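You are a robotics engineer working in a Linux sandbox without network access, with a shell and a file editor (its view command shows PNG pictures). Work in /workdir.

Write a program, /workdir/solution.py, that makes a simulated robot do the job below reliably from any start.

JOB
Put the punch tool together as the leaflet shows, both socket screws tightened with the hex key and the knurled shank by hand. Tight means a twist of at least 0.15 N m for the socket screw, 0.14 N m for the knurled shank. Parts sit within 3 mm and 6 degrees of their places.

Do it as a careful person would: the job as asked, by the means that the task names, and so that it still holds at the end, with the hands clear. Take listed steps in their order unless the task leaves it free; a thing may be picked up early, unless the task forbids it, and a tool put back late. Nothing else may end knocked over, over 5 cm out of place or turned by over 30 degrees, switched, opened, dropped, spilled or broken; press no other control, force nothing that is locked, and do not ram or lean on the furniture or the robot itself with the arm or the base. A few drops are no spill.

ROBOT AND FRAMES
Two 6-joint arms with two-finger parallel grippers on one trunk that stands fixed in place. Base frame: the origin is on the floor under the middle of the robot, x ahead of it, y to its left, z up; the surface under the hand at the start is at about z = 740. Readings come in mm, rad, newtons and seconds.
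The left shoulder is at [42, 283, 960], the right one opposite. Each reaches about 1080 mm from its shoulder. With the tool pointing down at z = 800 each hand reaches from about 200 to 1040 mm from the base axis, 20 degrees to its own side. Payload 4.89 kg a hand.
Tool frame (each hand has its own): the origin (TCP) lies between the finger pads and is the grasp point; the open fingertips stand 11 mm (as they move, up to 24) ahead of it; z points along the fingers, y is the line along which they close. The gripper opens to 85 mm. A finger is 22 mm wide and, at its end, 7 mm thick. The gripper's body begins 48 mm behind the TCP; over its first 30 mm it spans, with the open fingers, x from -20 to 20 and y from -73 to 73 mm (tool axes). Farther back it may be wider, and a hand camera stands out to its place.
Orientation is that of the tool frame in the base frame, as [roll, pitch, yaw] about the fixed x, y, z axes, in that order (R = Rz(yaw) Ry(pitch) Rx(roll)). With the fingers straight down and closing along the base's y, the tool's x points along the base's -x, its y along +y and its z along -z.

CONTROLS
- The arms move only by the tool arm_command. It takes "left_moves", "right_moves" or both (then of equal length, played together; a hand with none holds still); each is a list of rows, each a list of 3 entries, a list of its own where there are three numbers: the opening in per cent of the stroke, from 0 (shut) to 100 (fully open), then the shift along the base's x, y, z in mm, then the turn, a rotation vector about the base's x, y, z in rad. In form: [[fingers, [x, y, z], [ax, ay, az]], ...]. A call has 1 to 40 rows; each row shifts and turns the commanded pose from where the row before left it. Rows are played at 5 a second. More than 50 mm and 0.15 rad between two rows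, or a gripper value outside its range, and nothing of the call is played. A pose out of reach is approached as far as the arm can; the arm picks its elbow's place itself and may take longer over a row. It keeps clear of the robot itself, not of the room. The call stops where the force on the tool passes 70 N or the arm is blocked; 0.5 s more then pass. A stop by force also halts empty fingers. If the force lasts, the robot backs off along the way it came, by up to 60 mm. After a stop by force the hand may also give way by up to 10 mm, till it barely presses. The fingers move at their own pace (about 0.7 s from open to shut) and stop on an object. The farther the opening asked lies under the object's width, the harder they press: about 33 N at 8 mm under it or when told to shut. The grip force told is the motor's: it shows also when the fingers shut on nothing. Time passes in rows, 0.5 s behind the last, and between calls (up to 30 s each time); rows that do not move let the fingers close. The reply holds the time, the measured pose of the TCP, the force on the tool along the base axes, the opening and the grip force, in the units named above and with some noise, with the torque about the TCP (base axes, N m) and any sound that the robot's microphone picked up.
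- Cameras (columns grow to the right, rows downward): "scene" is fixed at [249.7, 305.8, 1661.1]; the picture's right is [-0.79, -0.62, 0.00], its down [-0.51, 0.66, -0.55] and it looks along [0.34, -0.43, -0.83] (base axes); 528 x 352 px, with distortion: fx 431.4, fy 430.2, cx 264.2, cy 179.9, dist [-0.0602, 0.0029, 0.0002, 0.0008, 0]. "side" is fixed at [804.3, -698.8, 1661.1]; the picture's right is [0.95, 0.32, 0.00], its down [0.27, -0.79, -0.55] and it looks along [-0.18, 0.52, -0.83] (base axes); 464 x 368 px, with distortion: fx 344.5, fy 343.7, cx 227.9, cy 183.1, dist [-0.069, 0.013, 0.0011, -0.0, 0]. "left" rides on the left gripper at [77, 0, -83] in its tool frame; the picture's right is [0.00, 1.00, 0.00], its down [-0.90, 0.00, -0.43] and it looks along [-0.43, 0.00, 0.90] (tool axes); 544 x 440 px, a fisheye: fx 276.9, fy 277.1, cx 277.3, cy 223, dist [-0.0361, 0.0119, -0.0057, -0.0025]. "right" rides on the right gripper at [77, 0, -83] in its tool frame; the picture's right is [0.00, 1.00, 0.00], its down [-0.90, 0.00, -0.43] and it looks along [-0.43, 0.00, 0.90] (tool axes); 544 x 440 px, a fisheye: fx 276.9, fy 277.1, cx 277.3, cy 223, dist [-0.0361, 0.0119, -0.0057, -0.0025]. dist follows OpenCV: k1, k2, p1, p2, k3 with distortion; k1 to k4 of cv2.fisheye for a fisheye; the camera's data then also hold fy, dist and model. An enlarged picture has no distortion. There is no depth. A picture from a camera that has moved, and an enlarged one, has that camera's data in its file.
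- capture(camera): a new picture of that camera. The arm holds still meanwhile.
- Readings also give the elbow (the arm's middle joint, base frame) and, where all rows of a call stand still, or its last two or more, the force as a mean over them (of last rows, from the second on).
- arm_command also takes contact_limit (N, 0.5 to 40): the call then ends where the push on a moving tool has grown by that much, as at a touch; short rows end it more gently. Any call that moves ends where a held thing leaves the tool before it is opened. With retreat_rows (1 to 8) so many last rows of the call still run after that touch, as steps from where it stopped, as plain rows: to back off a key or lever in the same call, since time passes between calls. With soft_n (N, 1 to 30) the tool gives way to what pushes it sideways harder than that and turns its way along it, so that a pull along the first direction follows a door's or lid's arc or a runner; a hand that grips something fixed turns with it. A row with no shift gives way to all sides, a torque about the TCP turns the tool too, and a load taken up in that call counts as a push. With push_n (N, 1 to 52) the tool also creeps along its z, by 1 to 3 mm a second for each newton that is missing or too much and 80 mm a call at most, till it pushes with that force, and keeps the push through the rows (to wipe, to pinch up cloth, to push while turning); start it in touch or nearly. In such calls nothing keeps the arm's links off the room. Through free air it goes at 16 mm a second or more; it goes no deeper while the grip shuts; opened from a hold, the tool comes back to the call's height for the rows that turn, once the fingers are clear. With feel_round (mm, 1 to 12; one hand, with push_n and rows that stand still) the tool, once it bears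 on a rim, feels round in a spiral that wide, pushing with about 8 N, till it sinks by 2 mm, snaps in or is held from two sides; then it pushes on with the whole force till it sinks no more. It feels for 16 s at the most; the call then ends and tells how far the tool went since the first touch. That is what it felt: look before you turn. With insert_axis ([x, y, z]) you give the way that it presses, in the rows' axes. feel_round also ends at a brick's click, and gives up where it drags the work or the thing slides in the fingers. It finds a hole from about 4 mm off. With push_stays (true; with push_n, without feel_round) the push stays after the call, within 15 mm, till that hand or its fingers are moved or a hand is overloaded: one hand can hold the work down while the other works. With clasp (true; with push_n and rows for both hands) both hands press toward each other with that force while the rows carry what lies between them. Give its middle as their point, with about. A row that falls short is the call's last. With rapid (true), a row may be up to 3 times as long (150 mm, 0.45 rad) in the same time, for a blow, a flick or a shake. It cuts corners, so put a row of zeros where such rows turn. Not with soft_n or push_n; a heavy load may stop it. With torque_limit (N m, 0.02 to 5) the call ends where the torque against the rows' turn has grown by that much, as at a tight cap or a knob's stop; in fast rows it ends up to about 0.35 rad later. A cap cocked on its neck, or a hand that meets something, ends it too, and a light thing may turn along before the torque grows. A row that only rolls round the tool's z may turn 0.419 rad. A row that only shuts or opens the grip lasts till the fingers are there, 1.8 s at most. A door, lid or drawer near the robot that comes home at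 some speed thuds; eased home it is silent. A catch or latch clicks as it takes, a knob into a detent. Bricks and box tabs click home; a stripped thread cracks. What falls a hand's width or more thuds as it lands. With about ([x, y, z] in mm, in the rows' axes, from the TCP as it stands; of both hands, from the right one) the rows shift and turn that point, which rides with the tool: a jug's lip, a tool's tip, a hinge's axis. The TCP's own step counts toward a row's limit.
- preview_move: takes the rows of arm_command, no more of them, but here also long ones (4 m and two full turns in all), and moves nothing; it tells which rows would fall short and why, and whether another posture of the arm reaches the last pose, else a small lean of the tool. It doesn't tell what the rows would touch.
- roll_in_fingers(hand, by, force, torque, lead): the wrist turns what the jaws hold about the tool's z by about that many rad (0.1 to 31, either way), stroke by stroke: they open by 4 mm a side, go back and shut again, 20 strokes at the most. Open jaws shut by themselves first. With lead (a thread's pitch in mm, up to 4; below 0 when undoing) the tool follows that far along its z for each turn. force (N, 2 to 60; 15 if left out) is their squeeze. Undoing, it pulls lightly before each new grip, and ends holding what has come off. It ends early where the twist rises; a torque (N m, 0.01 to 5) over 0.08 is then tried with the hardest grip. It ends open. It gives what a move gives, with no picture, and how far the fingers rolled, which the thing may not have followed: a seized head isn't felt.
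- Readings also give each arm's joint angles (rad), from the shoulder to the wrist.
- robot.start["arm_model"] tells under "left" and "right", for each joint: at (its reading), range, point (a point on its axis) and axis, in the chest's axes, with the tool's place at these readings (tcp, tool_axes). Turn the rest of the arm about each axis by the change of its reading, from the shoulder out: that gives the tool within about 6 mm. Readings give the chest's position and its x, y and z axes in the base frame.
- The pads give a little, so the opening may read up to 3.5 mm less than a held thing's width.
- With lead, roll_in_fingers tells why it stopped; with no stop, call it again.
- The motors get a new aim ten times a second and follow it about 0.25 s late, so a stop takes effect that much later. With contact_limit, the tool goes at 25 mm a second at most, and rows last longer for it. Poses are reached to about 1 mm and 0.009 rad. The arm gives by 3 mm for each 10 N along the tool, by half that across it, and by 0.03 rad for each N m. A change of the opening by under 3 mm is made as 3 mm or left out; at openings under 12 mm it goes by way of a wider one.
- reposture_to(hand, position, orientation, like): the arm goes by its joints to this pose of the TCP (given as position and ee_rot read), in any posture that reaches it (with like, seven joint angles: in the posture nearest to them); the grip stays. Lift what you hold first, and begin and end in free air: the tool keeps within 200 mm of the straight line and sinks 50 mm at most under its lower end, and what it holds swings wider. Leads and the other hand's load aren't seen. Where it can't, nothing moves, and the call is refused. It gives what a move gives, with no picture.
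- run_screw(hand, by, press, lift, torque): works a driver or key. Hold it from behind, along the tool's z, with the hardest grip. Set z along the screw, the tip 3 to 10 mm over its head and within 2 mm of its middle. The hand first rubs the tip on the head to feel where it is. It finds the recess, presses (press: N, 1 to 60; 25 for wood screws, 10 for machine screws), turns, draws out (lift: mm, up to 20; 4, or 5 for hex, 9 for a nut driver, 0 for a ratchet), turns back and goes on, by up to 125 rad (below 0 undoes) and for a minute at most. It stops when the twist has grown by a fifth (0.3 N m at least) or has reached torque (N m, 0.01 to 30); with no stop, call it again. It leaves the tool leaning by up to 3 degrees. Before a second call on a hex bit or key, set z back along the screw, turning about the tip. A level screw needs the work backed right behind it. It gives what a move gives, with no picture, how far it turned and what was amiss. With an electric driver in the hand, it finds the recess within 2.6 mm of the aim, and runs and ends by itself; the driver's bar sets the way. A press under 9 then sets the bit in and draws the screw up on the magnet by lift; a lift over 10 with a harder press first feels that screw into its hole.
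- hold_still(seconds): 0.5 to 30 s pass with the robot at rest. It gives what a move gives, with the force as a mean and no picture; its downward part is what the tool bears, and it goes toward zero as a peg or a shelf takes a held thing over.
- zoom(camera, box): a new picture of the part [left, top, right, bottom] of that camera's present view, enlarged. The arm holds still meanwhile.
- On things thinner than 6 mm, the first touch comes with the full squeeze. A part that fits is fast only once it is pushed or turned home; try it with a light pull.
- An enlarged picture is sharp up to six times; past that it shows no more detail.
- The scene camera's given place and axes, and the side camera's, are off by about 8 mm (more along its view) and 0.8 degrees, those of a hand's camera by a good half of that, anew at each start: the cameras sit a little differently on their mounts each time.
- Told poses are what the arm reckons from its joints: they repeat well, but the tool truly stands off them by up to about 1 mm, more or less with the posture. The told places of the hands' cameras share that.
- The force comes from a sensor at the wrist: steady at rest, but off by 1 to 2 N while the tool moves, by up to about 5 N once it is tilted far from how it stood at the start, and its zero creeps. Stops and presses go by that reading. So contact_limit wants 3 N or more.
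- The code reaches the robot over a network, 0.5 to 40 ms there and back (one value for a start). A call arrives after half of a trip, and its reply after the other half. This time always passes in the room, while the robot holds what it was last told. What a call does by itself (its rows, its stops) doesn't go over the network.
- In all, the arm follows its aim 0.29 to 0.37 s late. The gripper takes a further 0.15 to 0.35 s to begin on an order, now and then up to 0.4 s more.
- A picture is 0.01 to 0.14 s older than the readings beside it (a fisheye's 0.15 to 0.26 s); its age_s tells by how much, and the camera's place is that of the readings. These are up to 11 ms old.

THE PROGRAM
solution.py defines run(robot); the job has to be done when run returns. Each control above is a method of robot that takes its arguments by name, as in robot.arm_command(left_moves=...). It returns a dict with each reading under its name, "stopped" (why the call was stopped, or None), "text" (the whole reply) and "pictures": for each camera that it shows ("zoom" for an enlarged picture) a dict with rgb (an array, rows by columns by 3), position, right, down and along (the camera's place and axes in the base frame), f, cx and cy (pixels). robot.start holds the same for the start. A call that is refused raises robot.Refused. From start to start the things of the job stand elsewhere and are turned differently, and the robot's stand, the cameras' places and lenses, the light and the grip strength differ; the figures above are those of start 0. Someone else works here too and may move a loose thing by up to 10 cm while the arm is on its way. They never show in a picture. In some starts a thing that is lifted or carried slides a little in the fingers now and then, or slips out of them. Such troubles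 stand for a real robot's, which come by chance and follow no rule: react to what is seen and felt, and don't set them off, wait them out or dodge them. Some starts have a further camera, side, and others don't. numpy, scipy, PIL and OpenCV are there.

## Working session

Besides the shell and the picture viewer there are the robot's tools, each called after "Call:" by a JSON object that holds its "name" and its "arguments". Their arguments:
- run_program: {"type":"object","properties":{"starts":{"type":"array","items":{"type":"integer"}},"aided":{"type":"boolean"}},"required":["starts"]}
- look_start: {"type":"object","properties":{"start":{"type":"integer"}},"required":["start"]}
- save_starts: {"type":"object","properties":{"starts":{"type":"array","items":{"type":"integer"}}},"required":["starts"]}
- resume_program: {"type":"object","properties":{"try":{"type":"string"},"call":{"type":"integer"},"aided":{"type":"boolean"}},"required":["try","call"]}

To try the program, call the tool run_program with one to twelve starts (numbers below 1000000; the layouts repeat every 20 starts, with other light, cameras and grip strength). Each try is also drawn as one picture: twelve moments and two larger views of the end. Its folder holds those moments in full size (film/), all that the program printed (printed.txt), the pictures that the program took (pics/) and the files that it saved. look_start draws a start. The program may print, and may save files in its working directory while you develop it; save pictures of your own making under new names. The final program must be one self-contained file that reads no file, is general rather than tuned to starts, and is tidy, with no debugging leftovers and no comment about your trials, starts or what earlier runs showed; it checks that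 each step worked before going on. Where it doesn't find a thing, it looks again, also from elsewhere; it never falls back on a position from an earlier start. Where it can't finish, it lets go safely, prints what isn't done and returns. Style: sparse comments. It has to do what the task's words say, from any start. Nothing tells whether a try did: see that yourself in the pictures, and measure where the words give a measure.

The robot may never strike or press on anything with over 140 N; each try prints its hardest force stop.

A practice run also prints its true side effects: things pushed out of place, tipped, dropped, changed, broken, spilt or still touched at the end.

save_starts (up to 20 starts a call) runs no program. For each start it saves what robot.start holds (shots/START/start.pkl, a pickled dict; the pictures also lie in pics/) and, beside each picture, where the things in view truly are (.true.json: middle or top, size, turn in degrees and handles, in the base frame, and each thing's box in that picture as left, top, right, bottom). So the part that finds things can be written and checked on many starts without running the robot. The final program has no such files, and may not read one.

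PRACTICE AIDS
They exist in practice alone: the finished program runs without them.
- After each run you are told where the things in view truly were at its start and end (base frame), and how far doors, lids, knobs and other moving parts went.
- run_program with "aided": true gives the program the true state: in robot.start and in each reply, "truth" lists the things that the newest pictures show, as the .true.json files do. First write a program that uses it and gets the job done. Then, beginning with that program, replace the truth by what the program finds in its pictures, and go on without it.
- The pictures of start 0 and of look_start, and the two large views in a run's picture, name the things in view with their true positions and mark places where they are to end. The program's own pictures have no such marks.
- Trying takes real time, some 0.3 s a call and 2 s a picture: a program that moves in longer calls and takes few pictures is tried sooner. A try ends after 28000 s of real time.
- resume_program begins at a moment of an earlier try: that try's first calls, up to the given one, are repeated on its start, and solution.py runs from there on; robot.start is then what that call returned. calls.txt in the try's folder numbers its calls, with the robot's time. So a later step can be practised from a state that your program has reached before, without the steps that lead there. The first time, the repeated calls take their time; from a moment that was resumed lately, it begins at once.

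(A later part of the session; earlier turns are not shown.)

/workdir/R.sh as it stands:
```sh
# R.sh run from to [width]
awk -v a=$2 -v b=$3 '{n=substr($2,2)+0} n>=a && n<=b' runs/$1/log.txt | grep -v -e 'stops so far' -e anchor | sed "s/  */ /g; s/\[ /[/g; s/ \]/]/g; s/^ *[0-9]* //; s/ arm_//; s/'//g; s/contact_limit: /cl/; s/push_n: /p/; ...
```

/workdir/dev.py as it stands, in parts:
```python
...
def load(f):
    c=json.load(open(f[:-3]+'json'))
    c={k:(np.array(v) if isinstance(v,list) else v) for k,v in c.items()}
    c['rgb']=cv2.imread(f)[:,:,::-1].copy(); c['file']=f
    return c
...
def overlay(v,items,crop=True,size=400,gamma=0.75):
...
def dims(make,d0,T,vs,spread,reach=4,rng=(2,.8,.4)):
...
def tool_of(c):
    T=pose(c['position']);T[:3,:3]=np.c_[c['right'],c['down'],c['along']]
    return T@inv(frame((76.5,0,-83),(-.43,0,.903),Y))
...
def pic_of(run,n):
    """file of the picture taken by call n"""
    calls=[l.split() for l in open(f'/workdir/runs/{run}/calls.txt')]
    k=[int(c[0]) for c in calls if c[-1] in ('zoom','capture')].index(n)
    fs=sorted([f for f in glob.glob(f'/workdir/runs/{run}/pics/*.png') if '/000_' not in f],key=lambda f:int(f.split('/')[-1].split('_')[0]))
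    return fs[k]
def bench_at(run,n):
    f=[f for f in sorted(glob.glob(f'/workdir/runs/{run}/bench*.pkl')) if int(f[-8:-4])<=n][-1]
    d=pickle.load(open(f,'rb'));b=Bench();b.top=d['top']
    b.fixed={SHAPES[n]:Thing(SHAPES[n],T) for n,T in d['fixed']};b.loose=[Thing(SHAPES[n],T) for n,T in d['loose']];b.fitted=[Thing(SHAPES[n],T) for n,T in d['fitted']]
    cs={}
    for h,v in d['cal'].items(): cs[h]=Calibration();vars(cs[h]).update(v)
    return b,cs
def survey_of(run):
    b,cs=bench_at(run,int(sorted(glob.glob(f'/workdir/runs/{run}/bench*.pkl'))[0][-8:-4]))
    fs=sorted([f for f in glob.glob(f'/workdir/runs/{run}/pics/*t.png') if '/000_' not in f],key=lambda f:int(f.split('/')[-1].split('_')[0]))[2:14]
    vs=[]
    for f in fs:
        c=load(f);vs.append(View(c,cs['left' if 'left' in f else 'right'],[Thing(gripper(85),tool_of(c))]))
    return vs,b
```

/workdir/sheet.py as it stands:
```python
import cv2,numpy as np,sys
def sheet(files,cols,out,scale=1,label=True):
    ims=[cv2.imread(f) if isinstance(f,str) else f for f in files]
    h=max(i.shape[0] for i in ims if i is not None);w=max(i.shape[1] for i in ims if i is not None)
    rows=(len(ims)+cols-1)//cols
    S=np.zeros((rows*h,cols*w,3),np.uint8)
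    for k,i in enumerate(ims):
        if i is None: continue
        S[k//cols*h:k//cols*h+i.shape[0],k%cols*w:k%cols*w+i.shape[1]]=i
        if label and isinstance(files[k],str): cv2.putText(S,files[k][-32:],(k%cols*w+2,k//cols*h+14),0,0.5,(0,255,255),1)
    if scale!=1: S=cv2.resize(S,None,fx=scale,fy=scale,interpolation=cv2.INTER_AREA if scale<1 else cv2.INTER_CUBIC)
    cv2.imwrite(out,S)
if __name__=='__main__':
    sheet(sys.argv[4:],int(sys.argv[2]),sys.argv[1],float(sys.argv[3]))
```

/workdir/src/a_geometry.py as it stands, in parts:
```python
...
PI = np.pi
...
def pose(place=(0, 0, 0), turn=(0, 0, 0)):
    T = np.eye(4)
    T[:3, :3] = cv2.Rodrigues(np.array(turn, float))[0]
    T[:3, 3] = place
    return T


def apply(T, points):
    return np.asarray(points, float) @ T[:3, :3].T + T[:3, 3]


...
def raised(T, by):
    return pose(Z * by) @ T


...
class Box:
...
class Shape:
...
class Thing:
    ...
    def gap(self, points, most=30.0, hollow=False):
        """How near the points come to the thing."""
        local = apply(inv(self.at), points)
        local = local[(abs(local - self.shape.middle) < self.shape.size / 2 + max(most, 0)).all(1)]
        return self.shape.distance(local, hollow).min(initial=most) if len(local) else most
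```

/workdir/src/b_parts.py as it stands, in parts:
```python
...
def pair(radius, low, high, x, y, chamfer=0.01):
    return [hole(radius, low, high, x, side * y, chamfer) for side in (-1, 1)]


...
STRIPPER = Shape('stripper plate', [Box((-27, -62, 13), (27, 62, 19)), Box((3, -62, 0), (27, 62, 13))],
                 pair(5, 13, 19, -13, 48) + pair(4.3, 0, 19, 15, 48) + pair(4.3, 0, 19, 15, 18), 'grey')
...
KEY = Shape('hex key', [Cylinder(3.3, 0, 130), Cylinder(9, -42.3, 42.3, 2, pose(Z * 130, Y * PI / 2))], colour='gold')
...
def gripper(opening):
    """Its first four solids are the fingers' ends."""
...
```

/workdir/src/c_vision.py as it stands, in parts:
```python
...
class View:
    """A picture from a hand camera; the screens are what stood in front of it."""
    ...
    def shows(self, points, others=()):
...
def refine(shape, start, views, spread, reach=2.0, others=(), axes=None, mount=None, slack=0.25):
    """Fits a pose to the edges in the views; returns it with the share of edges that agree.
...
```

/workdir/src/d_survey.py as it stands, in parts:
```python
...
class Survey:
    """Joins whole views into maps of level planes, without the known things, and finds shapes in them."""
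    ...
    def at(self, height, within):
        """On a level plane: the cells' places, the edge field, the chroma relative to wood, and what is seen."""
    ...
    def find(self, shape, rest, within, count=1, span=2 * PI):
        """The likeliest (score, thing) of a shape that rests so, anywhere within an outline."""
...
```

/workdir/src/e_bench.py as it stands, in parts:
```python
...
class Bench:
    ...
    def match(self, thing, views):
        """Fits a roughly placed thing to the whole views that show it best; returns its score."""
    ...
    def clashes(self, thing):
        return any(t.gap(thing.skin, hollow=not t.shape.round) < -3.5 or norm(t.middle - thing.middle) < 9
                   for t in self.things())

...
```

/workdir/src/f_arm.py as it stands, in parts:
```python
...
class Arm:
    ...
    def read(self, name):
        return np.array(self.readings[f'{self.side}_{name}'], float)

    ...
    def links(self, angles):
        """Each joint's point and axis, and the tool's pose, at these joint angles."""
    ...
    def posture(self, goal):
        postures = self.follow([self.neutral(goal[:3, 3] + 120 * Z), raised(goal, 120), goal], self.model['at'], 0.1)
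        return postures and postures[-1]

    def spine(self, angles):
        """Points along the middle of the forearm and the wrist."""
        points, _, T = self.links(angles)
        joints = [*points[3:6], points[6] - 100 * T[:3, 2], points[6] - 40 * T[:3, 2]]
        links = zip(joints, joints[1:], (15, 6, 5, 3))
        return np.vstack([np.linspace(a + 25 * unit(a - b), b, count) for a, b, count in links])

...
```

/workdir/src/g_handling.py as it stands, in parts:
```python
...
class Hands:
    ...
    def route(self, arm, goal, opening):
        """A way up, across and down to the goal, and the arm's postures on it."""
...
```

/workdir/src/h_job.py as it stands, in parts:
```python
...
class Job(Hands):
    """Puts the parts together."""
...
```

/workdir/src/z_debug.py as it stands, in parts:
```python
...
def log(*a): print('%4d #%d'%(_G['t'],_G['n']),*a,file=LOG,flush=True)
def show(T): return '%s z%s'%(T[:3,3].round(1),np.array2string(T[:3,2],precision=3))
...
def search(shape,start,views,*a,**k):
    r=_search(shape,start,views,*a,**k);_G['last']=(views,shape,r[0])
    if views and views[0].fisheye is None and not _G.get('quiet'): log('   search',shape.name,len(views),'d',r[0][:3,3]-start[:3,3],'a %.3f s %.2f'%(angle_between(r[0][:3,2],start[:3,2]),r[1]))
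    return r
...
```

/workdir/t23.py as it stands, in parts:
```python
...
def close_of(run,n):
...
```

Call:
{"name": "run_program", "arguments": {"starts": [103,105,115], "aided": true}}

```text
start 103: the program ran to its end; ended at 1114 s after 459 calls; force stops 0; side effects: none; picture: runs/025_start103/film.png
truly, at the start (base frame, mm): stripper plate middle [485.0, -54.0, 749.0], turned 118.0 degrees; punch bar middle [702.0, -381.0, 766.0], turned -87.0 degrees; head plate middle [762.0, -380.0, 769.0], turned -90.0 degrees; guide pillar middle [715.0, 240.0, 809.0], turned -90.0 degrees; dowel pin middle [665.0, 240.0, 773.0], turned -90.0 degrees; die button middle [507.0, -399.0, 752.0], turned -174.0 degrees; die spring middle [441.0, -321.0, 760.0], turned -25.0 degrees; guide bush middle [416.0, -432.0, 752.0], turned 86.0 degrees; round punch middle [750.0, 158.0, 765.0], turned -117.0 degrees; guide pillar middle [715.0, 190.0, 809.0], turned -90.0 degrees; dowel pin middle [665.0, 190.0, 773.0], turned -90.0 degrees; die button middle [419.0, -206.0, 752.0], turned -101.0 degrees; die spring middle [751.0, -138.0, 760.0], turned 77.0 degrees; guide bush middle [595.0, -510.0, 752.0], turned 140.0 degrees; round punch middle [732.0, 24.0, 765.0], turned -170.0 degrees; socket screw middle [717.0, 91.0, 772.0], turned -138.0 degrees
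truly, at the end (base frame, mm): stripper plate middle [454.0, -45.0, 749.0], turned -45.0 degrees; punch bar middle [505.0, -255.0, 781.0], turned 45.0 degrees; head plate middle [496.0, 114.0, 749.0], turned 135.0 degrees; guide pillar middle [715.0, 240.0, 809.0], turned -90.0 degrees; die button middle [507.0, -399.0, 752.0], turned -174.0 degrees; die spring middle [441.0, -321.0, 761.0], turned -25.0 degrees; guide bush middle [416.0, -432.0, 752.0], turned 86.0 degrees; round punch middle [750.0, 158.0, 765.0], turned -117.0 degrees; guide pillar middle [715.0, 190.0, 809.0], turned -90.0 degrees; dowel pin middle [665.0, 190.0, 773.0], turned -90.0 degrees; die button middle [419.0, -206.0, 752.0], turned -101.0 degrees; die spring middle [751.0, -138.0, 760.0], turned 77.0 degrees; guide bush middle [595.0, -510.0, 752.0], turned 140.0 degrees; round punch middle [732.0, 24.0, 765.0], turned -170.0 degrees; socket screw middle [717.0, 91.0, 772.0], turned -138.0 degrees; socket screw middle [669.0, 25.0, 745.0], turned 55.0 degrees

start 105: the program ran to its end; ended at 994 s after 431 calls; force stops 0; side effects: none; picture: runs/025_start105/film.png
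truly, at the start (base frame, mm): stripper plate middle [303.0, 5.0, 749.0], turned -127.0 degrees; punch bar middle [648.0, -430.0, 766.0], turned -90.0 degrees; head plate middle [712.0, -430.0, 769.0], turned -90.0 degrees; guide pillar middle [665.0, 190.0, 809.0], turned -90.0 degrees; dowel pin middle [615.0, 190.0, 773.0], turned -90.0 degrees; die button middle [643.0, -133.0, 752.0], turned 94.0 degrees; die spring middle [483.0, 3.0, 760.0], turned 115.0 degrees; guide bush middle [334.0, -208.0, 752.0], turned -161.0 degrees; round punch middle [706.0, 56.0, 765.0], turned -80.0 degrees; guide pillar middle [665.0, 140.0, 809.0], turned -90.0 degrees; dowel pin middle [615.0, 140.0, 773.0], turned -90.0 degrees; die button middle [715.0, -215.0, 752.0], turned -168.0 degrees; die spring middle [401.0, -159.0, 760.0], turned 173.0 degrees; guide bush middle [492.0, -374.0, 752.0], turned -87.0 degrees; round punch middle [702.0, 26.0, 765.0], turned -105.0 degrees; socket screw middle [615.0, 90.0, 771.0], turned -90.0 degrees
truly, at the end (base frame, mm):

start 115: the program ran to its end; ended at 896 s after 379 calls; force stops 0; side effects: none; picture: runs/025_start115/film.png
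truly, at the start (base frame, mm): stripper plate middle [332.0, -80.0, 749.0], turned -21.0 degrees; punch bar middle [648.0, -430.0, 766.0], turned -90.0 degrees; head plate middle [712.0, -430.0, 769.0], turned -90.0 degrees; guide pillar middle [665.0, 190.0, 809.0], turned -90.0 degrees; dowel pin middle [615.0, 190.0, 773.0], turned -90.0 degrees; die button middle [506.0, -449.0, 752.0], turned -117.0 degrees; die spring middle [667.0, -125.0, 760.0], turned 177.0 degrees; guide bush middle [877.0, -390.0, 752.0], turned -42.0 degrees; round punch middle [741.0, 68.0, 765.0], turned -91.0 degrees; guide pillar middle [665.0, 140.0, 809.0], turned -90.0 degrees; dowel pin middle [615.0, 140.0, 773.0], turned -90.0 degrees; die button middle [705.0, -210.0, 752.0], turned -64.0 degrees; die spring middle [528.0, -500.0, 760.0], turned -78.0 degrees; guide bush middle [416.0, -561.0, 752.0], turned 103.0 degrees; round punch middle [698.0, -41.0, 765.0], turned -143.0 degrees; socket screw middle [615.0, 90.0, 771.0], turned -90.0 degrees
truly, at the end (base frame, mm): stripper plate middle [405.0, -64.0, 749.0], turned 165.0 degrees; punch bar middle [505.0, -636.0, 746.0], turned 45.0 degrees; head plate middle [486.0, 56.0, 749.0], turned -45.0 degrees; guide pillar middle [665.0, 190.0, 809.0], turned -90.0 degrees; die button middle [506.0, -449.0, 752.0], turned -117.0 degrees; die spring middle [667.0, -125.0, 760.0], turned 177.0 degrees; guide bush middle [877.0, -390.0, 752.0], turned -42.0 degrees; round punch middle [741.0, 68.0, 765.0], turned -91.0 degrees; guide pillar middle [665.0, 140.0, 809.0], turned -90.0 degrees; die button middle [705.0, -210.0, 752.0], turned -64.0 degrees; die spring middle [528.0, -500.0, 760.0], turned -78.0 degrees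; guide bush middle [416.0, -561.0, 752.0], turned 103.0 degrees; round punch middle [698.0, -41.0, 765.0], turned -143.0 degrees; socket screw middle [615.0, 90.0, 771.0], turned -90.0 degrees; socket screw middle [662.0, -45.0, 745.0], turned 48.0 degrees; knurled shank middle [515.0, -365.0, 753.0], turned 154.0 degrees
```

```bash
cd /workdir && cat > C.sh <<'E'
# C.sh run [width]: outline of a drop campaign
grep -e CYCLE -e RESULT -e CRASH -e ' examine' -e TRUE -e '>drag' -e 'hand_over' -e '>recover' -e '>look_again' -e ' pick .*False' -e 'plan_grasp.*None' -e TEXT -e '>set_down' -e ' insert' -e ' gauge' runs/$1/log.txt | sed "s/  */ /g; s/\[ /[/g; s/ \]/]/g; s/^ *[0-9]* //; s/'//g; s/ plate//g; s/punch bar/bar/g; s/hex key/key/g" | cut -c1-${2:-120}
E
grep -h RESULT runs/025_*/log.txt; sh C.sh 025_start103
```

```text
 293 #120 RESULT 0 flip head plate ok after 50 [([496.0, 115.0, 775.0], 165.0, 0)]
 878 #343 RESULT 1 flip stripper plate ok after 194 [([456.0, -44.0, 774.0], -15.0, 0)]
1011 #411 RESULT 2 1.3 hex key ok after 49 []
1102 #454 RESULT 3 1.3 punch bar ok after 19 [([712.0, -280.0, 786.0], -68.0, 171)]
 295 #122 RESULT 0 flip head plate ok after 51 [([466.0, 113.0, 775.0], 15.0, 0)]
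 650 #261 RESULT 1 flip stripper plate ok after 110 [([384.0, -45.0, 775.0], 16.0, 0)]
 837 #353 RESULT 2 1.3 hex key ok after 73 []
 984 #427 RESULT 3 1.3 punch bar ok after 45 [([686.0, -349.0, 789.0], -104.0, 170)]
 313 #123 RESULT 0 flip head plate ok after 51 [([487.0, 55.0, 775.0], 15.0, 0)]
 623 #243 RESULT 1 flip stripper plate ok after 91 [([406.0, -63.0, 774.0], 165.0, 0)]
 757 #317 RESULT 2 1.3 hex key FAILED not found []
 884 #375 RESULT 3 1.3 punch bar ok after 44 [([717.0, -328.0, 786.0], -83.0, 172)]
#46 CYCLE 0 flip head
#51 examine <head [761.5 -380.6 760.6] z[-0.024 0. 1.]> 0.64
#51 TRUE [761.3 -380.6 770.1] [([762.0, -380.0, 769.0], -90.0, 0)]
#57 >hand_over right left
#66 hand_over = None
#70 >look_again 0
#86 examine <head [494. 134.3 758.3] z[-0.003 0.026 -1.]> 0.71
#86 TRUE [494. 134.5 748.8] [([495.0, 135.0, 749.0], -165.0, 180)]
#92 >set_down left
#92 >hand_over left right
#101 hand_over = None
#113 examine <head [496.1 115.9 740.3] z[-0.001 0.003 1.]> 0.64
#113 TRUE [496.1 115.9 749.8] [([497.0, 116.0, 749.0], 165.0, 0)]
#120 RESULT 0 flip head ok after 50 [([496.0, 115.0, 775.0], 165.0, 0)]
#120 >set_down left
#124 CYCLE 1 flip stripper
#130 examine <stripper [484.5 -53.9 739.5] z[-0.004 -0.002 1.]> 0.59
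#130 TRUE [484.5 -53.9 749.] [([485.0, -54.0, 749.0], 118.0, 0)]
#136 >hand_over left right
#145 hand_over = None
#149 >look_again 0
#165 examine <stripper [454.8 -43.5 757.7] z[0.014 0.018 -1.]> 0.47
#165 TRUE [454.9 -43.4 748.2] [([455.0, -43.0, 750.0], -15.0, 180)]
#165 plan_grasp left <stripper [454.8 -43.5 757.7] z[0.014 0.018 -1.]> = None
#165 >drag left <stripper [454.8 -43.5 757.7] z[0.014 0.018 -1.]>
#170 >look_again 0
#185 examine <stripper [428.8 -133.6 757.7] z[0.012 0.014 -1.]> 0.44
#185 TRUE [428.9 -133.5 748.2] [([430.0, -133.0, 750.0], -17.0, 180)]
#185 plan_grasp right <stripper [428.8 -133.6 757.7] z[0.012 0.014 -1.]> = None
#185 >drag right <stripper [428.8 -133.6 757.7] z[0.012 0.014 -1.]>
#190 >look_again 0
#204 examine <stripper [431. -120.7 757.5] z[0.011 0.016 -1.]> 0.45
#204 TRUE [431.1 -120.5 748.] [([432.0, -120.0, 750.0], -16.0, 180)]
#204 plan_grasp right <stripper [431. -120.7 757.5] z[0.011 0.016 -1.]> = None
#204 >drag right <stripper [431. -120.7 757.5] z[0.011 0.016 -1.]>
#209 >look_again 0
#223 examine <stripper [433.8 -108.5 757.6] z[0.011 0.014 -1.]> 0.44
#223 TRUE [433.9 -108.3 748.1] []
#223 plan_grasp right <stripper [433.8 -108.5 757.6] z[0.011 0.014 -1.]> = None
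#223 >drag right <stripper [433.8 -108.5 757.6] z[0.011 0.014 -1.]>
#228 >look_again 0
#243 examine <stripper [429.8 -98.9 757.5] z[0.016 0.028 -0.999]> 0.50
#243 TRUE [429.9 -98.6 748.] []
#243 plan_grasp right <stripper [429.8 -98.9 757.5] z[0.016 0.028 -0.999]> = None
#243 >drag right <stripper [429.8 -98.9 757.5] z[0.016 0.028 -0.999]>
#248 >look_again 0
#264 examine <stripper [420.5 -93. 738.1] z[0.013 0.064 0.998]> 0.45
#264 TRUE [420.6 -92.4 747.6] []
#271 pick right <stripper [420.5 -93. 738.1] z[0.013 0.064 0.998]> [420.9 -90.8 772.3] z[-0.013 -0.064 -0.998] 54 14 = F
#271 >look_again 0
#288 examine <stripper [424.5 -78.7 757.4] z[0.016 0.03 -0.999]> 0.50
#288 TRUE [424.6 -78.4 747.9] []
#288 plan_grasp right <stripper [424.5 -78.7 757.4] z[0.016 0.03 -0.999]> = None
#288 >drag right <stripper [424.5 -78.7 757.4] z[0.016 0.03 -0.999]>
#293 >look_again 0
#308 examine <stripper [420. -66.9 757.8] z[0.011 0.015 -1.]> 0.51
#308 TRUE [420.1 -66.7 748.3] [([420.0, -67.0, 750.0], -15.0, 180)]
#315 >set_down left
#315 >hand_over left right
#324 hand_over = None
#336 examine <stripper [455.8 -43.6 739.2] z[-0.003 0.004 1.]> 0.57
#336 TRUE [455.8 -43.6 748.7] [([456.0, -43.0, 749.0], -15.0, 0)]
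#343 RESULT 1 flip stripper ok after 194 [([456.0, -44.0, 774.0], -15.0, 0)]
#343 >set_down left
#347 CYCLE 2 1.3 key
#353 examine <key [569.7 289.4 753.8] z[-0.02 0.013 1.]> 0.66
#353 TRUE [568.3 290.4 823.3] []
#361 TEXT heard: thud
#362 >look_again 0
#374 examine <key [460.2 160. 751.2] z[0.961 0.275 -0.016]> 0.71
#374 TRUE [527. 179.1 750.1] []
#385 gauge <key [68.2 3. 78.9] z[-0.799 -0.022 -0.6]>
#388 gauge <key [67.8 2.8 79.] z[-0.8 -0.022 -0.6]>
#397 insert left [569.8 289.5 753.5] z[0. 0. 1.] 42.00 = 2.59
#404 examine <key [569.4 290.7 753.7] z[0.038 -0.025 0.999]> 0.69
#404 TRUE [572. 288.9 823.1] []
#411 RESULT 2 1.3 key ok after 49 []
#415 gauge <key [-1.6 -1. 129.4] z[-0. 0. -1.]>
#419 insert left [569.8 289.6 753.7] z[0. 0. 1.] 42.00 = 0.69
#419 CYCLE 3 1.3 bar
#426 examine <bar [701.5 -381.5 760.2] z[-0.017 -0. 1.]> 0.56
#426 TRUE [701.4 -381.5 766.2] [([702.0, -381.0, 766.0], -87.0, 0)]
#435 >look_again 0
#447 examine <bar [711.5 -281. 755.6] z[-0.015 0.151 0.988]> 0.57
#447 TRUE [711.4 -280.1 761.5] [([712.0, -280.0, 761.0], -68.0, 171)]
#454 RESULT 3 1.3 bar ok after 19 [([712.0, -280.0, 786.0], -68.0, 171)]
#454 >set_down right
```

View /workdir/runs/025_start103/film.png

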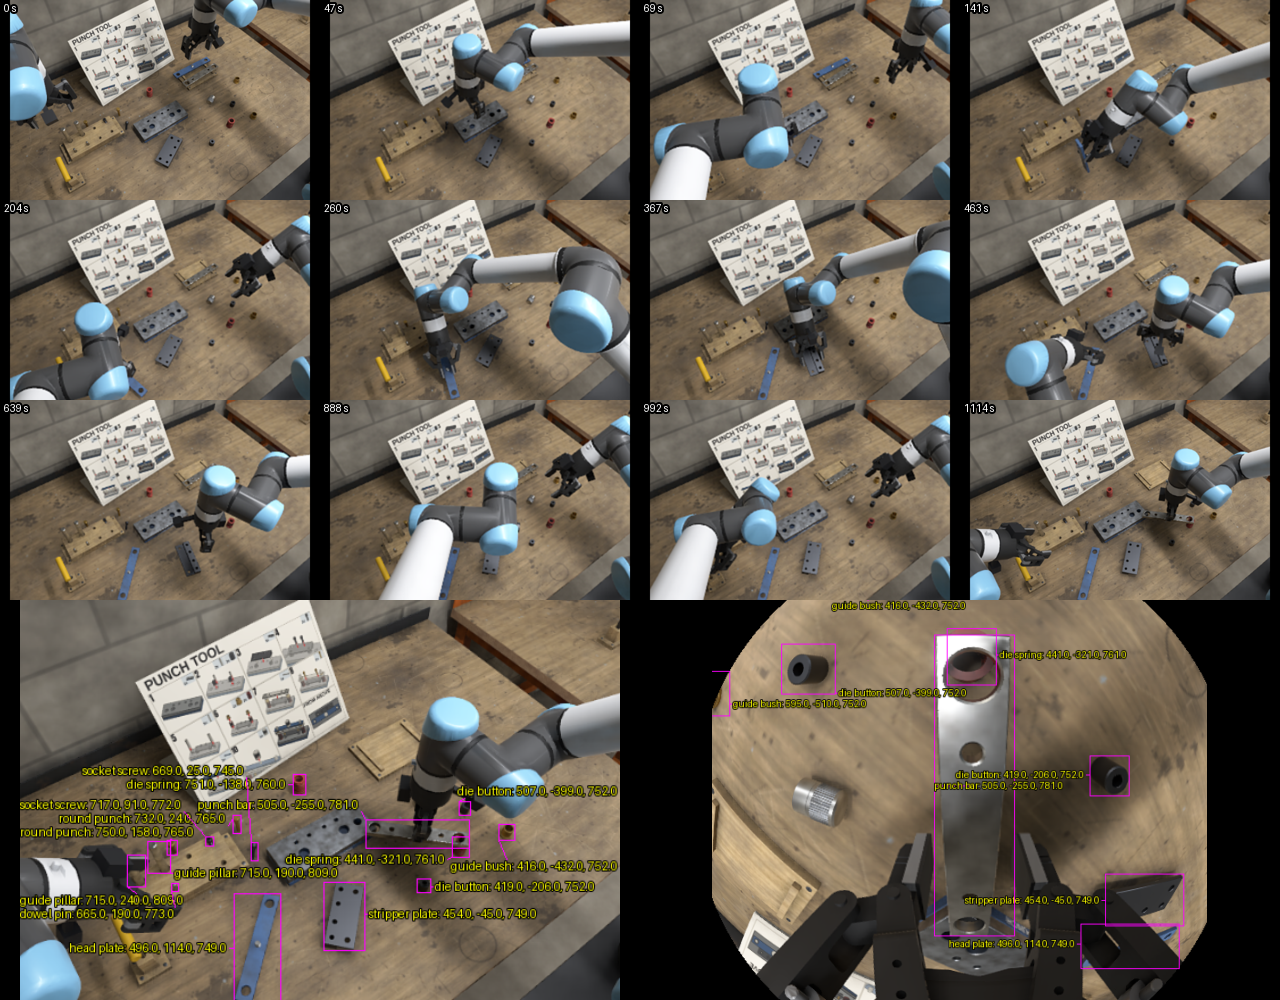

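```bash
cd /workdir && d=runs/025_start103; python3 sheet.py /tmp/a.png 1 1.0 $d/o0426_exam*.jpg $d/o0447_exam*.jpg $d/o0264_exam*.jpg; sh C.sh 025_start115 | sed -n '/CYCLE 2/,/CYCLE 3/p'; python3 - <<'E'
exec(open('/workdir/dev.py').read())
run='025_start115'
calls=[l.split() for l in open(f'/workdir/runs/{run}/calls.txt')]
ks=[int(c[0]) for c in calls if c[-1]=='capture' and int(c[0])>255][:4]
cv2.imwrite('/tmp/b.png',np.hstack([cv2.imread(pic_of(run,k)) for k in ks[1:3]]))
E
```

```text
#247 CYCLE 2 1.3 key
#253 examine <key [519.9 240.7 755.8] z[-0.055 0.007 0.998]> 0.16
#253 TRUE [516. 241.2 825.2] []
#253 >look_again 0
#285 >look_again 1
#317 RESULT 2 1.3 key FAILED not found []
#317 CYCLE 3 1.3 bar
```

View /tmp/a.png

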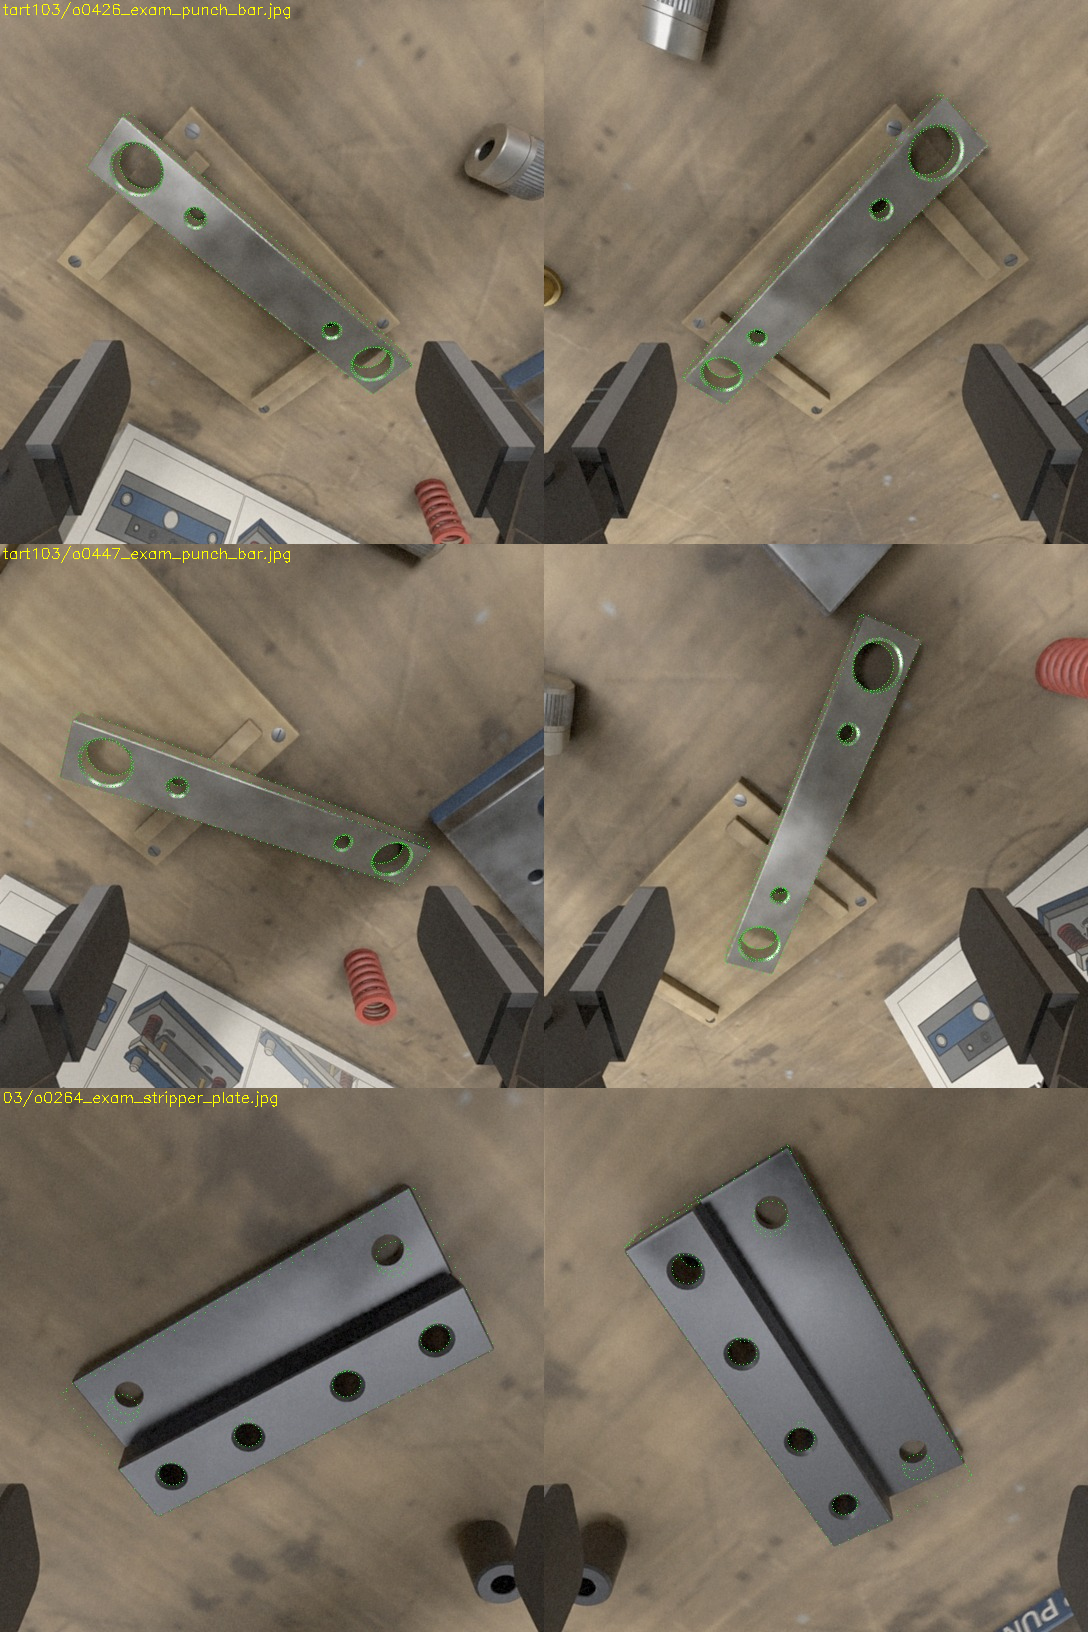

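View /tmp/b.png

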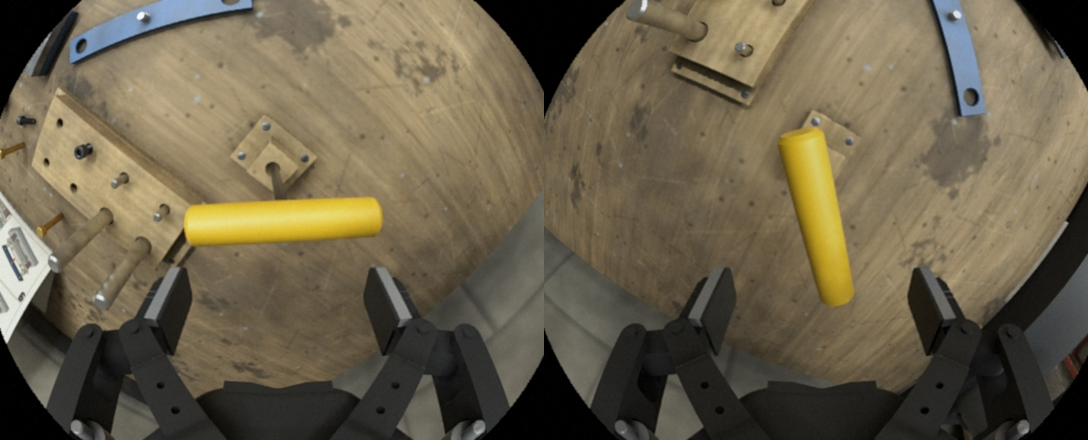

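```bash
cd /workdir && sh R.sh 025_start115 247 256 150; grep spotted runs/025_start115/log.txt | cut -c1-200 | tail -6; cat > /tmp/c.py <<'E'
exec(open('/workdir/t23.py').read().split("if __name__")[0])
run='025_start115'
b,vs=close_of(run,253)
k=[t for t in b.loose if t.shape is KEY][0];print(show(k.at))
sv,b0=survey_of(run);k0=[t for t in b0.loose if t.shape is KEY][0]
v=min(sv,key=lambda v:norm(v.eye-k0.middle))
cv2.imwrite('/tmp/a.png',np.hstack([overlay(v,[k0])]+[overlay(v,[k],False) for v in vs]))
E
python3 /tmp/c.py
```

```text
#247 . l 4 [404.8 -64.7 792.3] F [0.3 0.6 -0.2] Tz -0.02 op 64.4 q0.5 
#247 set_down = None
#247 CYCLE 2 1.3 hex key
#248 . l 3 [404.6 -64.6 922.1] F [0.1 0.6 -0.1] Tz 0.00 op 64.4 q0.5 
#249 . l 1 [404.6 -64.7 922.3] F [0. 0.6 -0.1] Tz 0.00 op 85.2 q0.5 
#250 . l 14 [506.5 252.3 992.5] F [0. 0.3 0.1] Tz -0.01 op 85.2 q-0.7 
#252 . l 18 [506.7 231.4 992.7] F [-0.2 1. 0.1] Tz -0.01 op 85.2 q0.9 
#253 guess <hex key [517.5 241.7 754.3] z[-0.003 0.001 1.]> False 0.16 0.12 0.12
#253 examine <hex key [519.9 240.7 755.8] z[-0.055 0.007 0.998]> 0.16
#253 TRUE [516. 241.2 825.2] []
#253 >look_again 0
#254 . l 27 [502.8 216.5 900.3] F [0.1 0.3 0.9] Tz -0.01 op 85.2 q-1.9 
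#256 . l 16 [540.8 222. 900.4] F [-1.1 -0.1 0.3] Tz 0.01 op 85.2 q-0.6 
 517 #203 spotted missing []
 663 #261 spotted missing ['hex key']
 702 #285 spotted missing ['hex key']
 757 #317 spotted missing ['hex key']
 813 #339 spotted missing ['hex key']
 854 #363 spotted missing []
[517.46 241.69 754.3 ] z[-0.003  0.001  1.   ] x[ 1.    -0.003  0.003]
```

View /tmp/a.png

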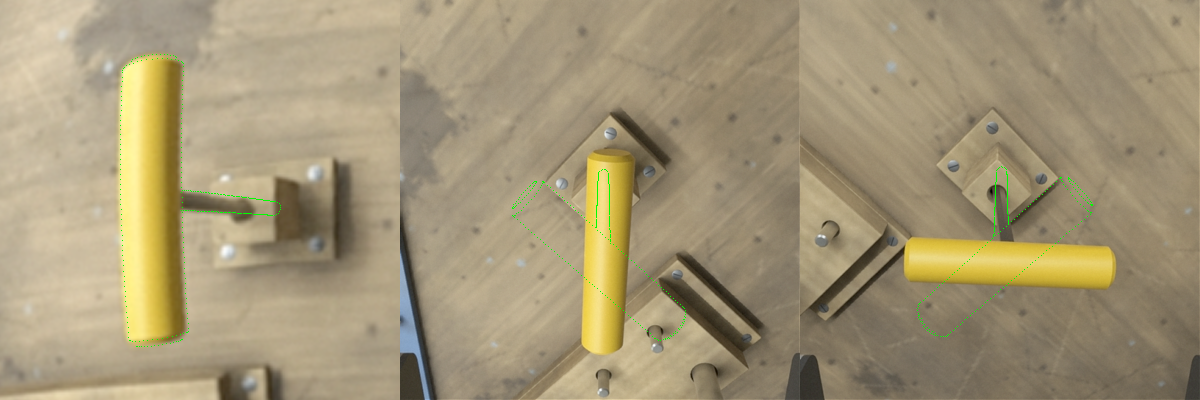

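```bash
cd /workdir && cat >> dev.py <<'E'
def captures(run,a,b_):
    b,cs=bench_at(run,max(b_,60))
    calls=[l.split() for l in open(f'/workdir/runs/{run}/calls.txt')];out={}
    for k in [int(c[0]) for c in calls if c[-1]=='capture' and a<=int(c[0])<=b_]:
        f=pic_of(run,k);c=load(f);out[k]=View(c,cs['left' if 'left' in f else 'right'],[Thing(gripper(85),tool_of(c))])
    return out
E
cat > /tmp/c.py <<'E'
exec(open('/workdir/dev.py').read())
run='025_start115'
b,_=bench_at(run,60);k=[t for t in b.loose if t.shape is KEY][0]
for n,v in captures(run,30,260).items():
    if v.shows(k.dots).mean()>.5:
        print(n,[round(refine(KEY,k.at@pose(turn=Z*t),[v],[2,2,1,.03,.03,.05],3)[1],2) for t in (0,.78,-.78)])
b,_=bench_at(run,262)
for lo in (254,262):
    vs=list(captures(run,lo,285).values());s=Survey(vs,3)
    for r,t in s.find(KEY,pose(Z*754),b.top,2):
        m=b.match(t,vs);print(lo,round(r,2),round(m,2),show(t.at),b.clashes(t))
E
python3 /tmp/c.py; sh R.sh 025_start115 56 125 110 | grep -e ' \. l' -e hand
```

```text
36 [np.float64(0.59), np.float64(0.23), np.float64(0.32)]
38 [np.float64(0.61), np.float64(0.24), np.float64(0.22)]
44 [np.float64(0.64), np.float64(0.16), np.float64(0.19)]
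46 [np.float64(0.44), np.float64(0.21), np.float64(0.22)]
78 [np.float64(0.55), np.float64(0.28), np.float64(0.35)]
80 [np.float64(0.36), np.float64(0.36), np.float64(0.36)]
255 [np.float64(0.2), np.float64(0.18), np.float64(0.66)]
257 [np.float64(0.16), np.float64(0.15), np.float64(0.74)]
259 [np.float64(0.13), np.float64(0.07), np.float64(0.61)]
254 1.32 0.57 [516.19 244.76 754.01] z[-0.003  0.003  1.   ] x[-0.669  0.744 -0.005] True
254 0.61 0.29 [494.37 269.14 753.64] z[-0.001  0.     1.   ] x[ 0.669 -0.744  0.001] False
262 1.27 0.55 [515.78 244.53 754.05] z[-0.004  0.003  1.   ] x[ 0.667 -0.745  0.005] True
262 0.61 0.26 [495.2  267.   753.94] z[-0.     0.001  1.   ] x[-0.658  0.753 -0.001] False
#57 >hand_over right left
#57 plan_handing_over right left = ([485. 40.9 886.9] z[0. 0.707 -0.707], [485. 75.3 910.7] z[-0. -0.707 -0.70
#58 . l 17 [550.6 449.7 1059.5] F [0. -0.1 0.9] Tz 0.02 op 85.2 q-0.3 
#60 . l 1 [550.5 449.9 1083.1] F [0.2 0.8 0.2] Tz 0.00 op 85.2 q-0.3 
#61 . l 1 [550.6 449.9 1083.] F [0.4 0.9 -0.3] Tz 0.00 op 46.4 q-0.3 
#62 . l 23 [484.5 134.8 910.6] F [-0.4 0.7 0.] Tz 0.03 op 46.4 q-1.6 
#63 . l 10 {cl6} [485. 74.8 910.4] F [-0.5 1. -0.8] Tz 0.04 op 46.4 q-1.4 
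#64 . l 1 [485.5 75. 910.4] F [1.9 0.9 -0.9] Tz 0.01 op 30.4 q-1.4 
#67 hand_over = None
#68 . l 40 [469.8 89. 790.4] F [-0.1 1.5 -2.9] Tz -0.11 op 29.9 q2.7 
#69 . l 1 [469.8 89. 790.5] F [-0.1 1.5 -2.8] Tz -0.11 op 29.9 q2.7 
#70 . l 13 {cl4} [470.3 88.4 774.3] F [0.1 1.6 -1.2] Tz -0.13 op 29.9 q2.7 st 7 : the force on the tool change
#71 . l 1 [470.2 88.4 774.3] F [-0.2 1.5 1.] Tz -0.10 op 39.6 q2.7 
#72 . l 4 [469.5 89. 803.7] F [-0.1 1.7 -0.1] Tz -0.14 op 39.6 q2.7 
#73 . l 1 [468.9 88.4 834.6] F [-0.6 2. -0.1] Tz -0.13 op 39.6 q2.7 
#74 . l 1 [469.1 88.5 835.] F [-0.6 1.8 -0.3] Tz -0.12 op 85.2 q2.7 
#75 . l 40 [454.5 62.9 899.6] F [0.4 0.4 -0.3] Tz -0.01 op 85.2 q-1.6 
#77 . l 16 [492.6 68.4 899.7] F [-0.1 0.1 0.2] Tz 0.00 op 85.2 q-0.3 
#79 . l 17 [492.3 107.6 899.8] F [0. -0.3 0.3] Tz -0.01 op 85.2 q1.1 
#81 . l 17 [454.9 114. 899.5] F [0.2 0.9 0.7] Tz 0.00 op 85.2 q2.5 
#85 . l 16 [473.9 64.2 877.3] F [0.5 0.7 0.6] Tz 0.00 op 85.2 q1.3 
#87 . l 18 [474.3 85.3 877.6] F [0. 0.2 0.] Tz 0.01 op 85.2 q-0.4 
#89 . l 1 [474.3 85.3 877.7] F [0.1 0.3 -0.3] Tz 0.01 op 44.0 q-0.4 
#90 . l 31 [486.5 72.3 818.1] F [-0.6 1.5 0.4] Tz -0.08 op 44.0 q2.8 
#91 . l 10 {cl5} [486.2 72.8 772.] F [-0.5 1.3 0.3] Tz -0.06 op 44.0 q2.8 
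#93 . l 1 [486.2 72.7 772.1] F [-0.8 1.3 0.4] Tz -0.07 op 29.9 q2.8 
#94 . l 5 [486.1 73.1 796.5] F [-0.2 1.7 -4.1] Tz -0.15 op 29.9 q2.8 
#94 >hand_over left right
#94 plan_handing_over left right = ([485. 68.3 886.8] z[-0. -0.707 -0.707], [485. 34.7 910.7] z[-0. 0.707 -0.7
#96 . l 40 [485.3 68.2 886.7] F [-0.7 0.4 -4.] Tz 0.04 op 29.9 q-1.4 
#101 . l 1 [485.6 68.3 886.7] F [-0.7 0.8 -0.7] Tz 0.05 op 46.4 q-1.4 
#102 . l 7 [485.3 128.8 887.6] F [-1.6 -0.9 1.8] Tz 0.15 op 46.4 q-1.6 
#103 . l 23 [550.5 450.1 1060.2] F [0.3 1.1 0.4] Tz 0.00 op 46.4 q-0.3 
#103 hand_over = None
#111 . l 1 [550.6 450.3 1076.8] F [0.4 0.9 0.1] Tz 0.00 op 46.4 q-0.3 
#112 . l 1 [550.6 450.3 1076.8] F [0.4 1.1 0.] Tz -0.01 op 85.2 q-0.3 
#113 . l 20 [475. 65.4 864.1] F [0. 0.6 0.6] Tz 0.01 op 85.2 q-0.3 
#115 . l 18 [475.4 44.3 864.] F [0. 0.8 0.1] Tz 0.02 op 85.2 q1.3 
#117 . l 1 [475.4 44.3 864.] F [0.2 1. 0.1] Tz 0.02 op 44.4 q1.3 
#118 . l 10 [487.9 54.2 818.8] F [0.1 0.6 1.1] Tz 0.01 op 44.4 q0.7 
#119 . l 11 {cl5} [488.4 53.9 766.] F [0.4 0.4 0.7] Tz 0.02 op 44.4 q0.7 
#121 . l 1 [488.4 53.9 766.1] F [-1.1 1.6 4.] Tz -0.06 op 29.9 q0.7 
#122 . l 5 [488. 54.4 791.3] F [0.6 0.8 -3.8] Tz 0.00 op 29.9 q0.7 
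#124 . l 14 [485.4 55. 789.9] F [0.4 0.6 -2.9] Tz 0.01 op 29.9 q-0.3 
#125 . l 9 {cl4} [486.2 54.7 766.6] F [0.3 0.9 -1.6] Tz 0.01 op 29.9 q-0.3 st 9 : the force on the tool change
```

```bash
cd /workdir && cat > /tmp/c.py <<'E'
exec(open('/workdir/dev.py').read())
class R:
    start=pickle.load(open('/workdir/shots/15/start.pkl','rb'));Refused=Exception
run='025_start115'
j=Job(R());b,_=bench_at(run,60);k=[t for t in b.loose if t.shape is KEY][0];a=j.arms[0];j.bench=b
T=tool_of(load(pic_of(run,92)));print(show(T));T0=tool_of(load(pic_of(run,88)))
def rep(q):
    sp=a.spine(q);d=[k.gap(p[None],300) for p in sp];T=a.links(q)[2]
    print(T[:3,3].round(),q,'spine',int(np.argmin(d)),round(min(d)),sp[np.argmin(d)].round(),'gripper',round(k.gap(apply(T,gripper(44).skin),200)))
q=a.posture(T);rep(q);print(a.links(q)[0].round(),len(a.spine(q)))
a.readings['left_joint angles']=a.posture(T0);a.aim=T0
for q in j.route(a,raised(T,46),44)[1]: rep(q)
E
python3 /tmp/c.py; sh R.sh 025_start115 126 248 110 | grep -e ' \. l' | awk '$6+0>60' | head -20
```

```text
[486.07  74.67 772.02] z[ 0.503 -0.498 -0.706] x[ 0.502 -0.497  0.708]
[486.  75. 772.] [0.27 0.76 0.   2.42 3.9  1.22 2.77] spine 28 107 [394. 165. 901.] gripper 62
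[[  60.  420.  960.]
 [  23.  287.  960.]
 [  23.  287.  960.]
 [ 339.  334. 1269.]
 [ 326.  338.  877.]
 [ 292.  216.  877.]
 [ 415.  145.  872.]] 29
[474.  88. 877.] [ 0.42  0.27  0.    2.    2.26  1.57 -0.38] spine 28 224 [ 474.   88. 1059.] gripper 89
[474.  88. 877.] [ 0.42  0.27  0.    2.    2.26  1.57 -0.38] spine 28 224 [ 474.   88. 1059.] gripper 89
[477.  84. 862.] [ 0.42  0.3   0.    2.    2.3   1.57 -0.19] spine 15 214 [ 448.  264. 1104.] gripper 80
[480.  81. 848.] [ 0.43  0.34  0.    2.    2.34  1.57 -0.  ] spine 15 199 [ 452.  261. 1090.] gripper 76
[481.  80. 846.] [0.37 0.33 0.   2.02 2.34 1.45 0.23] spine 28 192 [ 490.  100. 1027.] gripper 69
[481.  80. 845.] [0.32 0.32 0.   2.05 2.38 1.33 0.47] spine 28 174 [ 495.  121. 1022.] gripper 62
[482.  79. 843.] [0.27 0.32 0.   2.11 2.47 1.22 0.72] spine 28 155 [ 493.  141. 1014.] gripper 53
[483.  78. 842.] [0.22 0.32 0.   2.19 2.61 1.12 0.99] spine 28 138 [ 484.  159. 1005.] gripper 57
[483.  78. 841.] [0.19 0.33 0.   2.27 2.8  1.05 1.3 ] spine 28 122 [470. 173. 995.] gripper 50
[484.  77. 839.] [0.18 0.37 0.   2.34 3.03 1.01 1.64] spine 28 112 [453. 181. 985.] gripper 42
[485.  76. 838.] [0.19 0.42 0.   2.4  3.29 1.03 2.01] spine 28 109 [433. 182. 976.] gripper 39
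[485.  75. 836.] [0.22 0.48 0.   2.44 3.53 1.1  2.4 ] spine 28 116 [413. 177. 969.] gripper 54
[486.  75. 835.] [0.27 0.53 0.   2.45 3.7  1.22 2.77] spine 28 130 [394. 165. 963.] gripper 44
[486.  75. 818.] [0.27 0.59 0.   2.45 3.76 1.22 2.77] spine 28 122 [394. 166. 947.] gripper 43
#148 . l 22 [550.5 449.9 1059.6] F [-0.4 0.6 0.7] Tz 0.01 op 70.7 q-0.3 
#154 . l 1 [550.2 450.1 1069.9] F [0.4 0.2 -0.1] Tz -0.01 op 70.7 q-0.3 
#155 . l 1 [550.2 450. 1070.] F [0.5 0.6 -0.2] Tz -0.01 op 85.2 q-0.3 
#223 . l 23 [550.1 449.8 1059.1] F [-0.3 1. 0.3] Tz 0.02 op 70.7 q-0.3 
#231 . l 1 [549.7 449.7 1069.5] F [-0.1 0.2 -0.1] Tz -0.01 op 70.7 q-0.3 
#232 . l 1 [549.7 449.7 1069.5] F [0.1 0.3 -0.5] Tz 0.00 op 85.2 q-0.3 
```

```bash
cd /workdir && cat > /tmp/c.py <<'E'
exec(open('/workdir/t23.py').read().split("if __name__")[0])
run='025_start103'
b,vs=close_of(run,165)
t=[t for t in b.loose if t.shape is STRIPPER][0]
T=pose((455,-43,759),Z*np.radians(-15+90))@pose(turn=Y*PI)
T=max((search(STRIPPER,T@pose(turn=Z*k),vs,[1,1,.1,.001,.001,.02]) for k in (0,PI)),key=lambda f:f[1]);print(T[1],show(T[0]));T=T[0]
def make(a,h,r1,r2,c,x1,x2): return Shape('s',[Box((-27,-62,h),(27,62,19)),Box((a,-62,0),(27,62,h))],pair(r1,h,19,-x1,48)+pair(r2,0,19,x2,48,c)+pair(r2,0,19,x2,18,c))
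S,T=dims(make,[3,13,5,4.3,1,13,15],T,vs,[1,1,.1,.001,.001,.02],2)
cv2.imwrite('/tmp/a.png',np.hstack([overlay(v,[Thing(S,T)],size=600) for v in vs]))
E
python3 /tmp/c.py
```

```text
0.43815710264682045 [454.69 -43.38 758.84] z[ 0.001  0.    -1.   ] x[-0.259 -0.966 -0.   ]
s [ 3.55 13.45  4.95  4.3   1.25 13.1  15.15] [454.86 -43.21 758.83] z[ 0.002 -0.    -1.   ] x[-0.259 -0.966 -0.   ] 0.56
```

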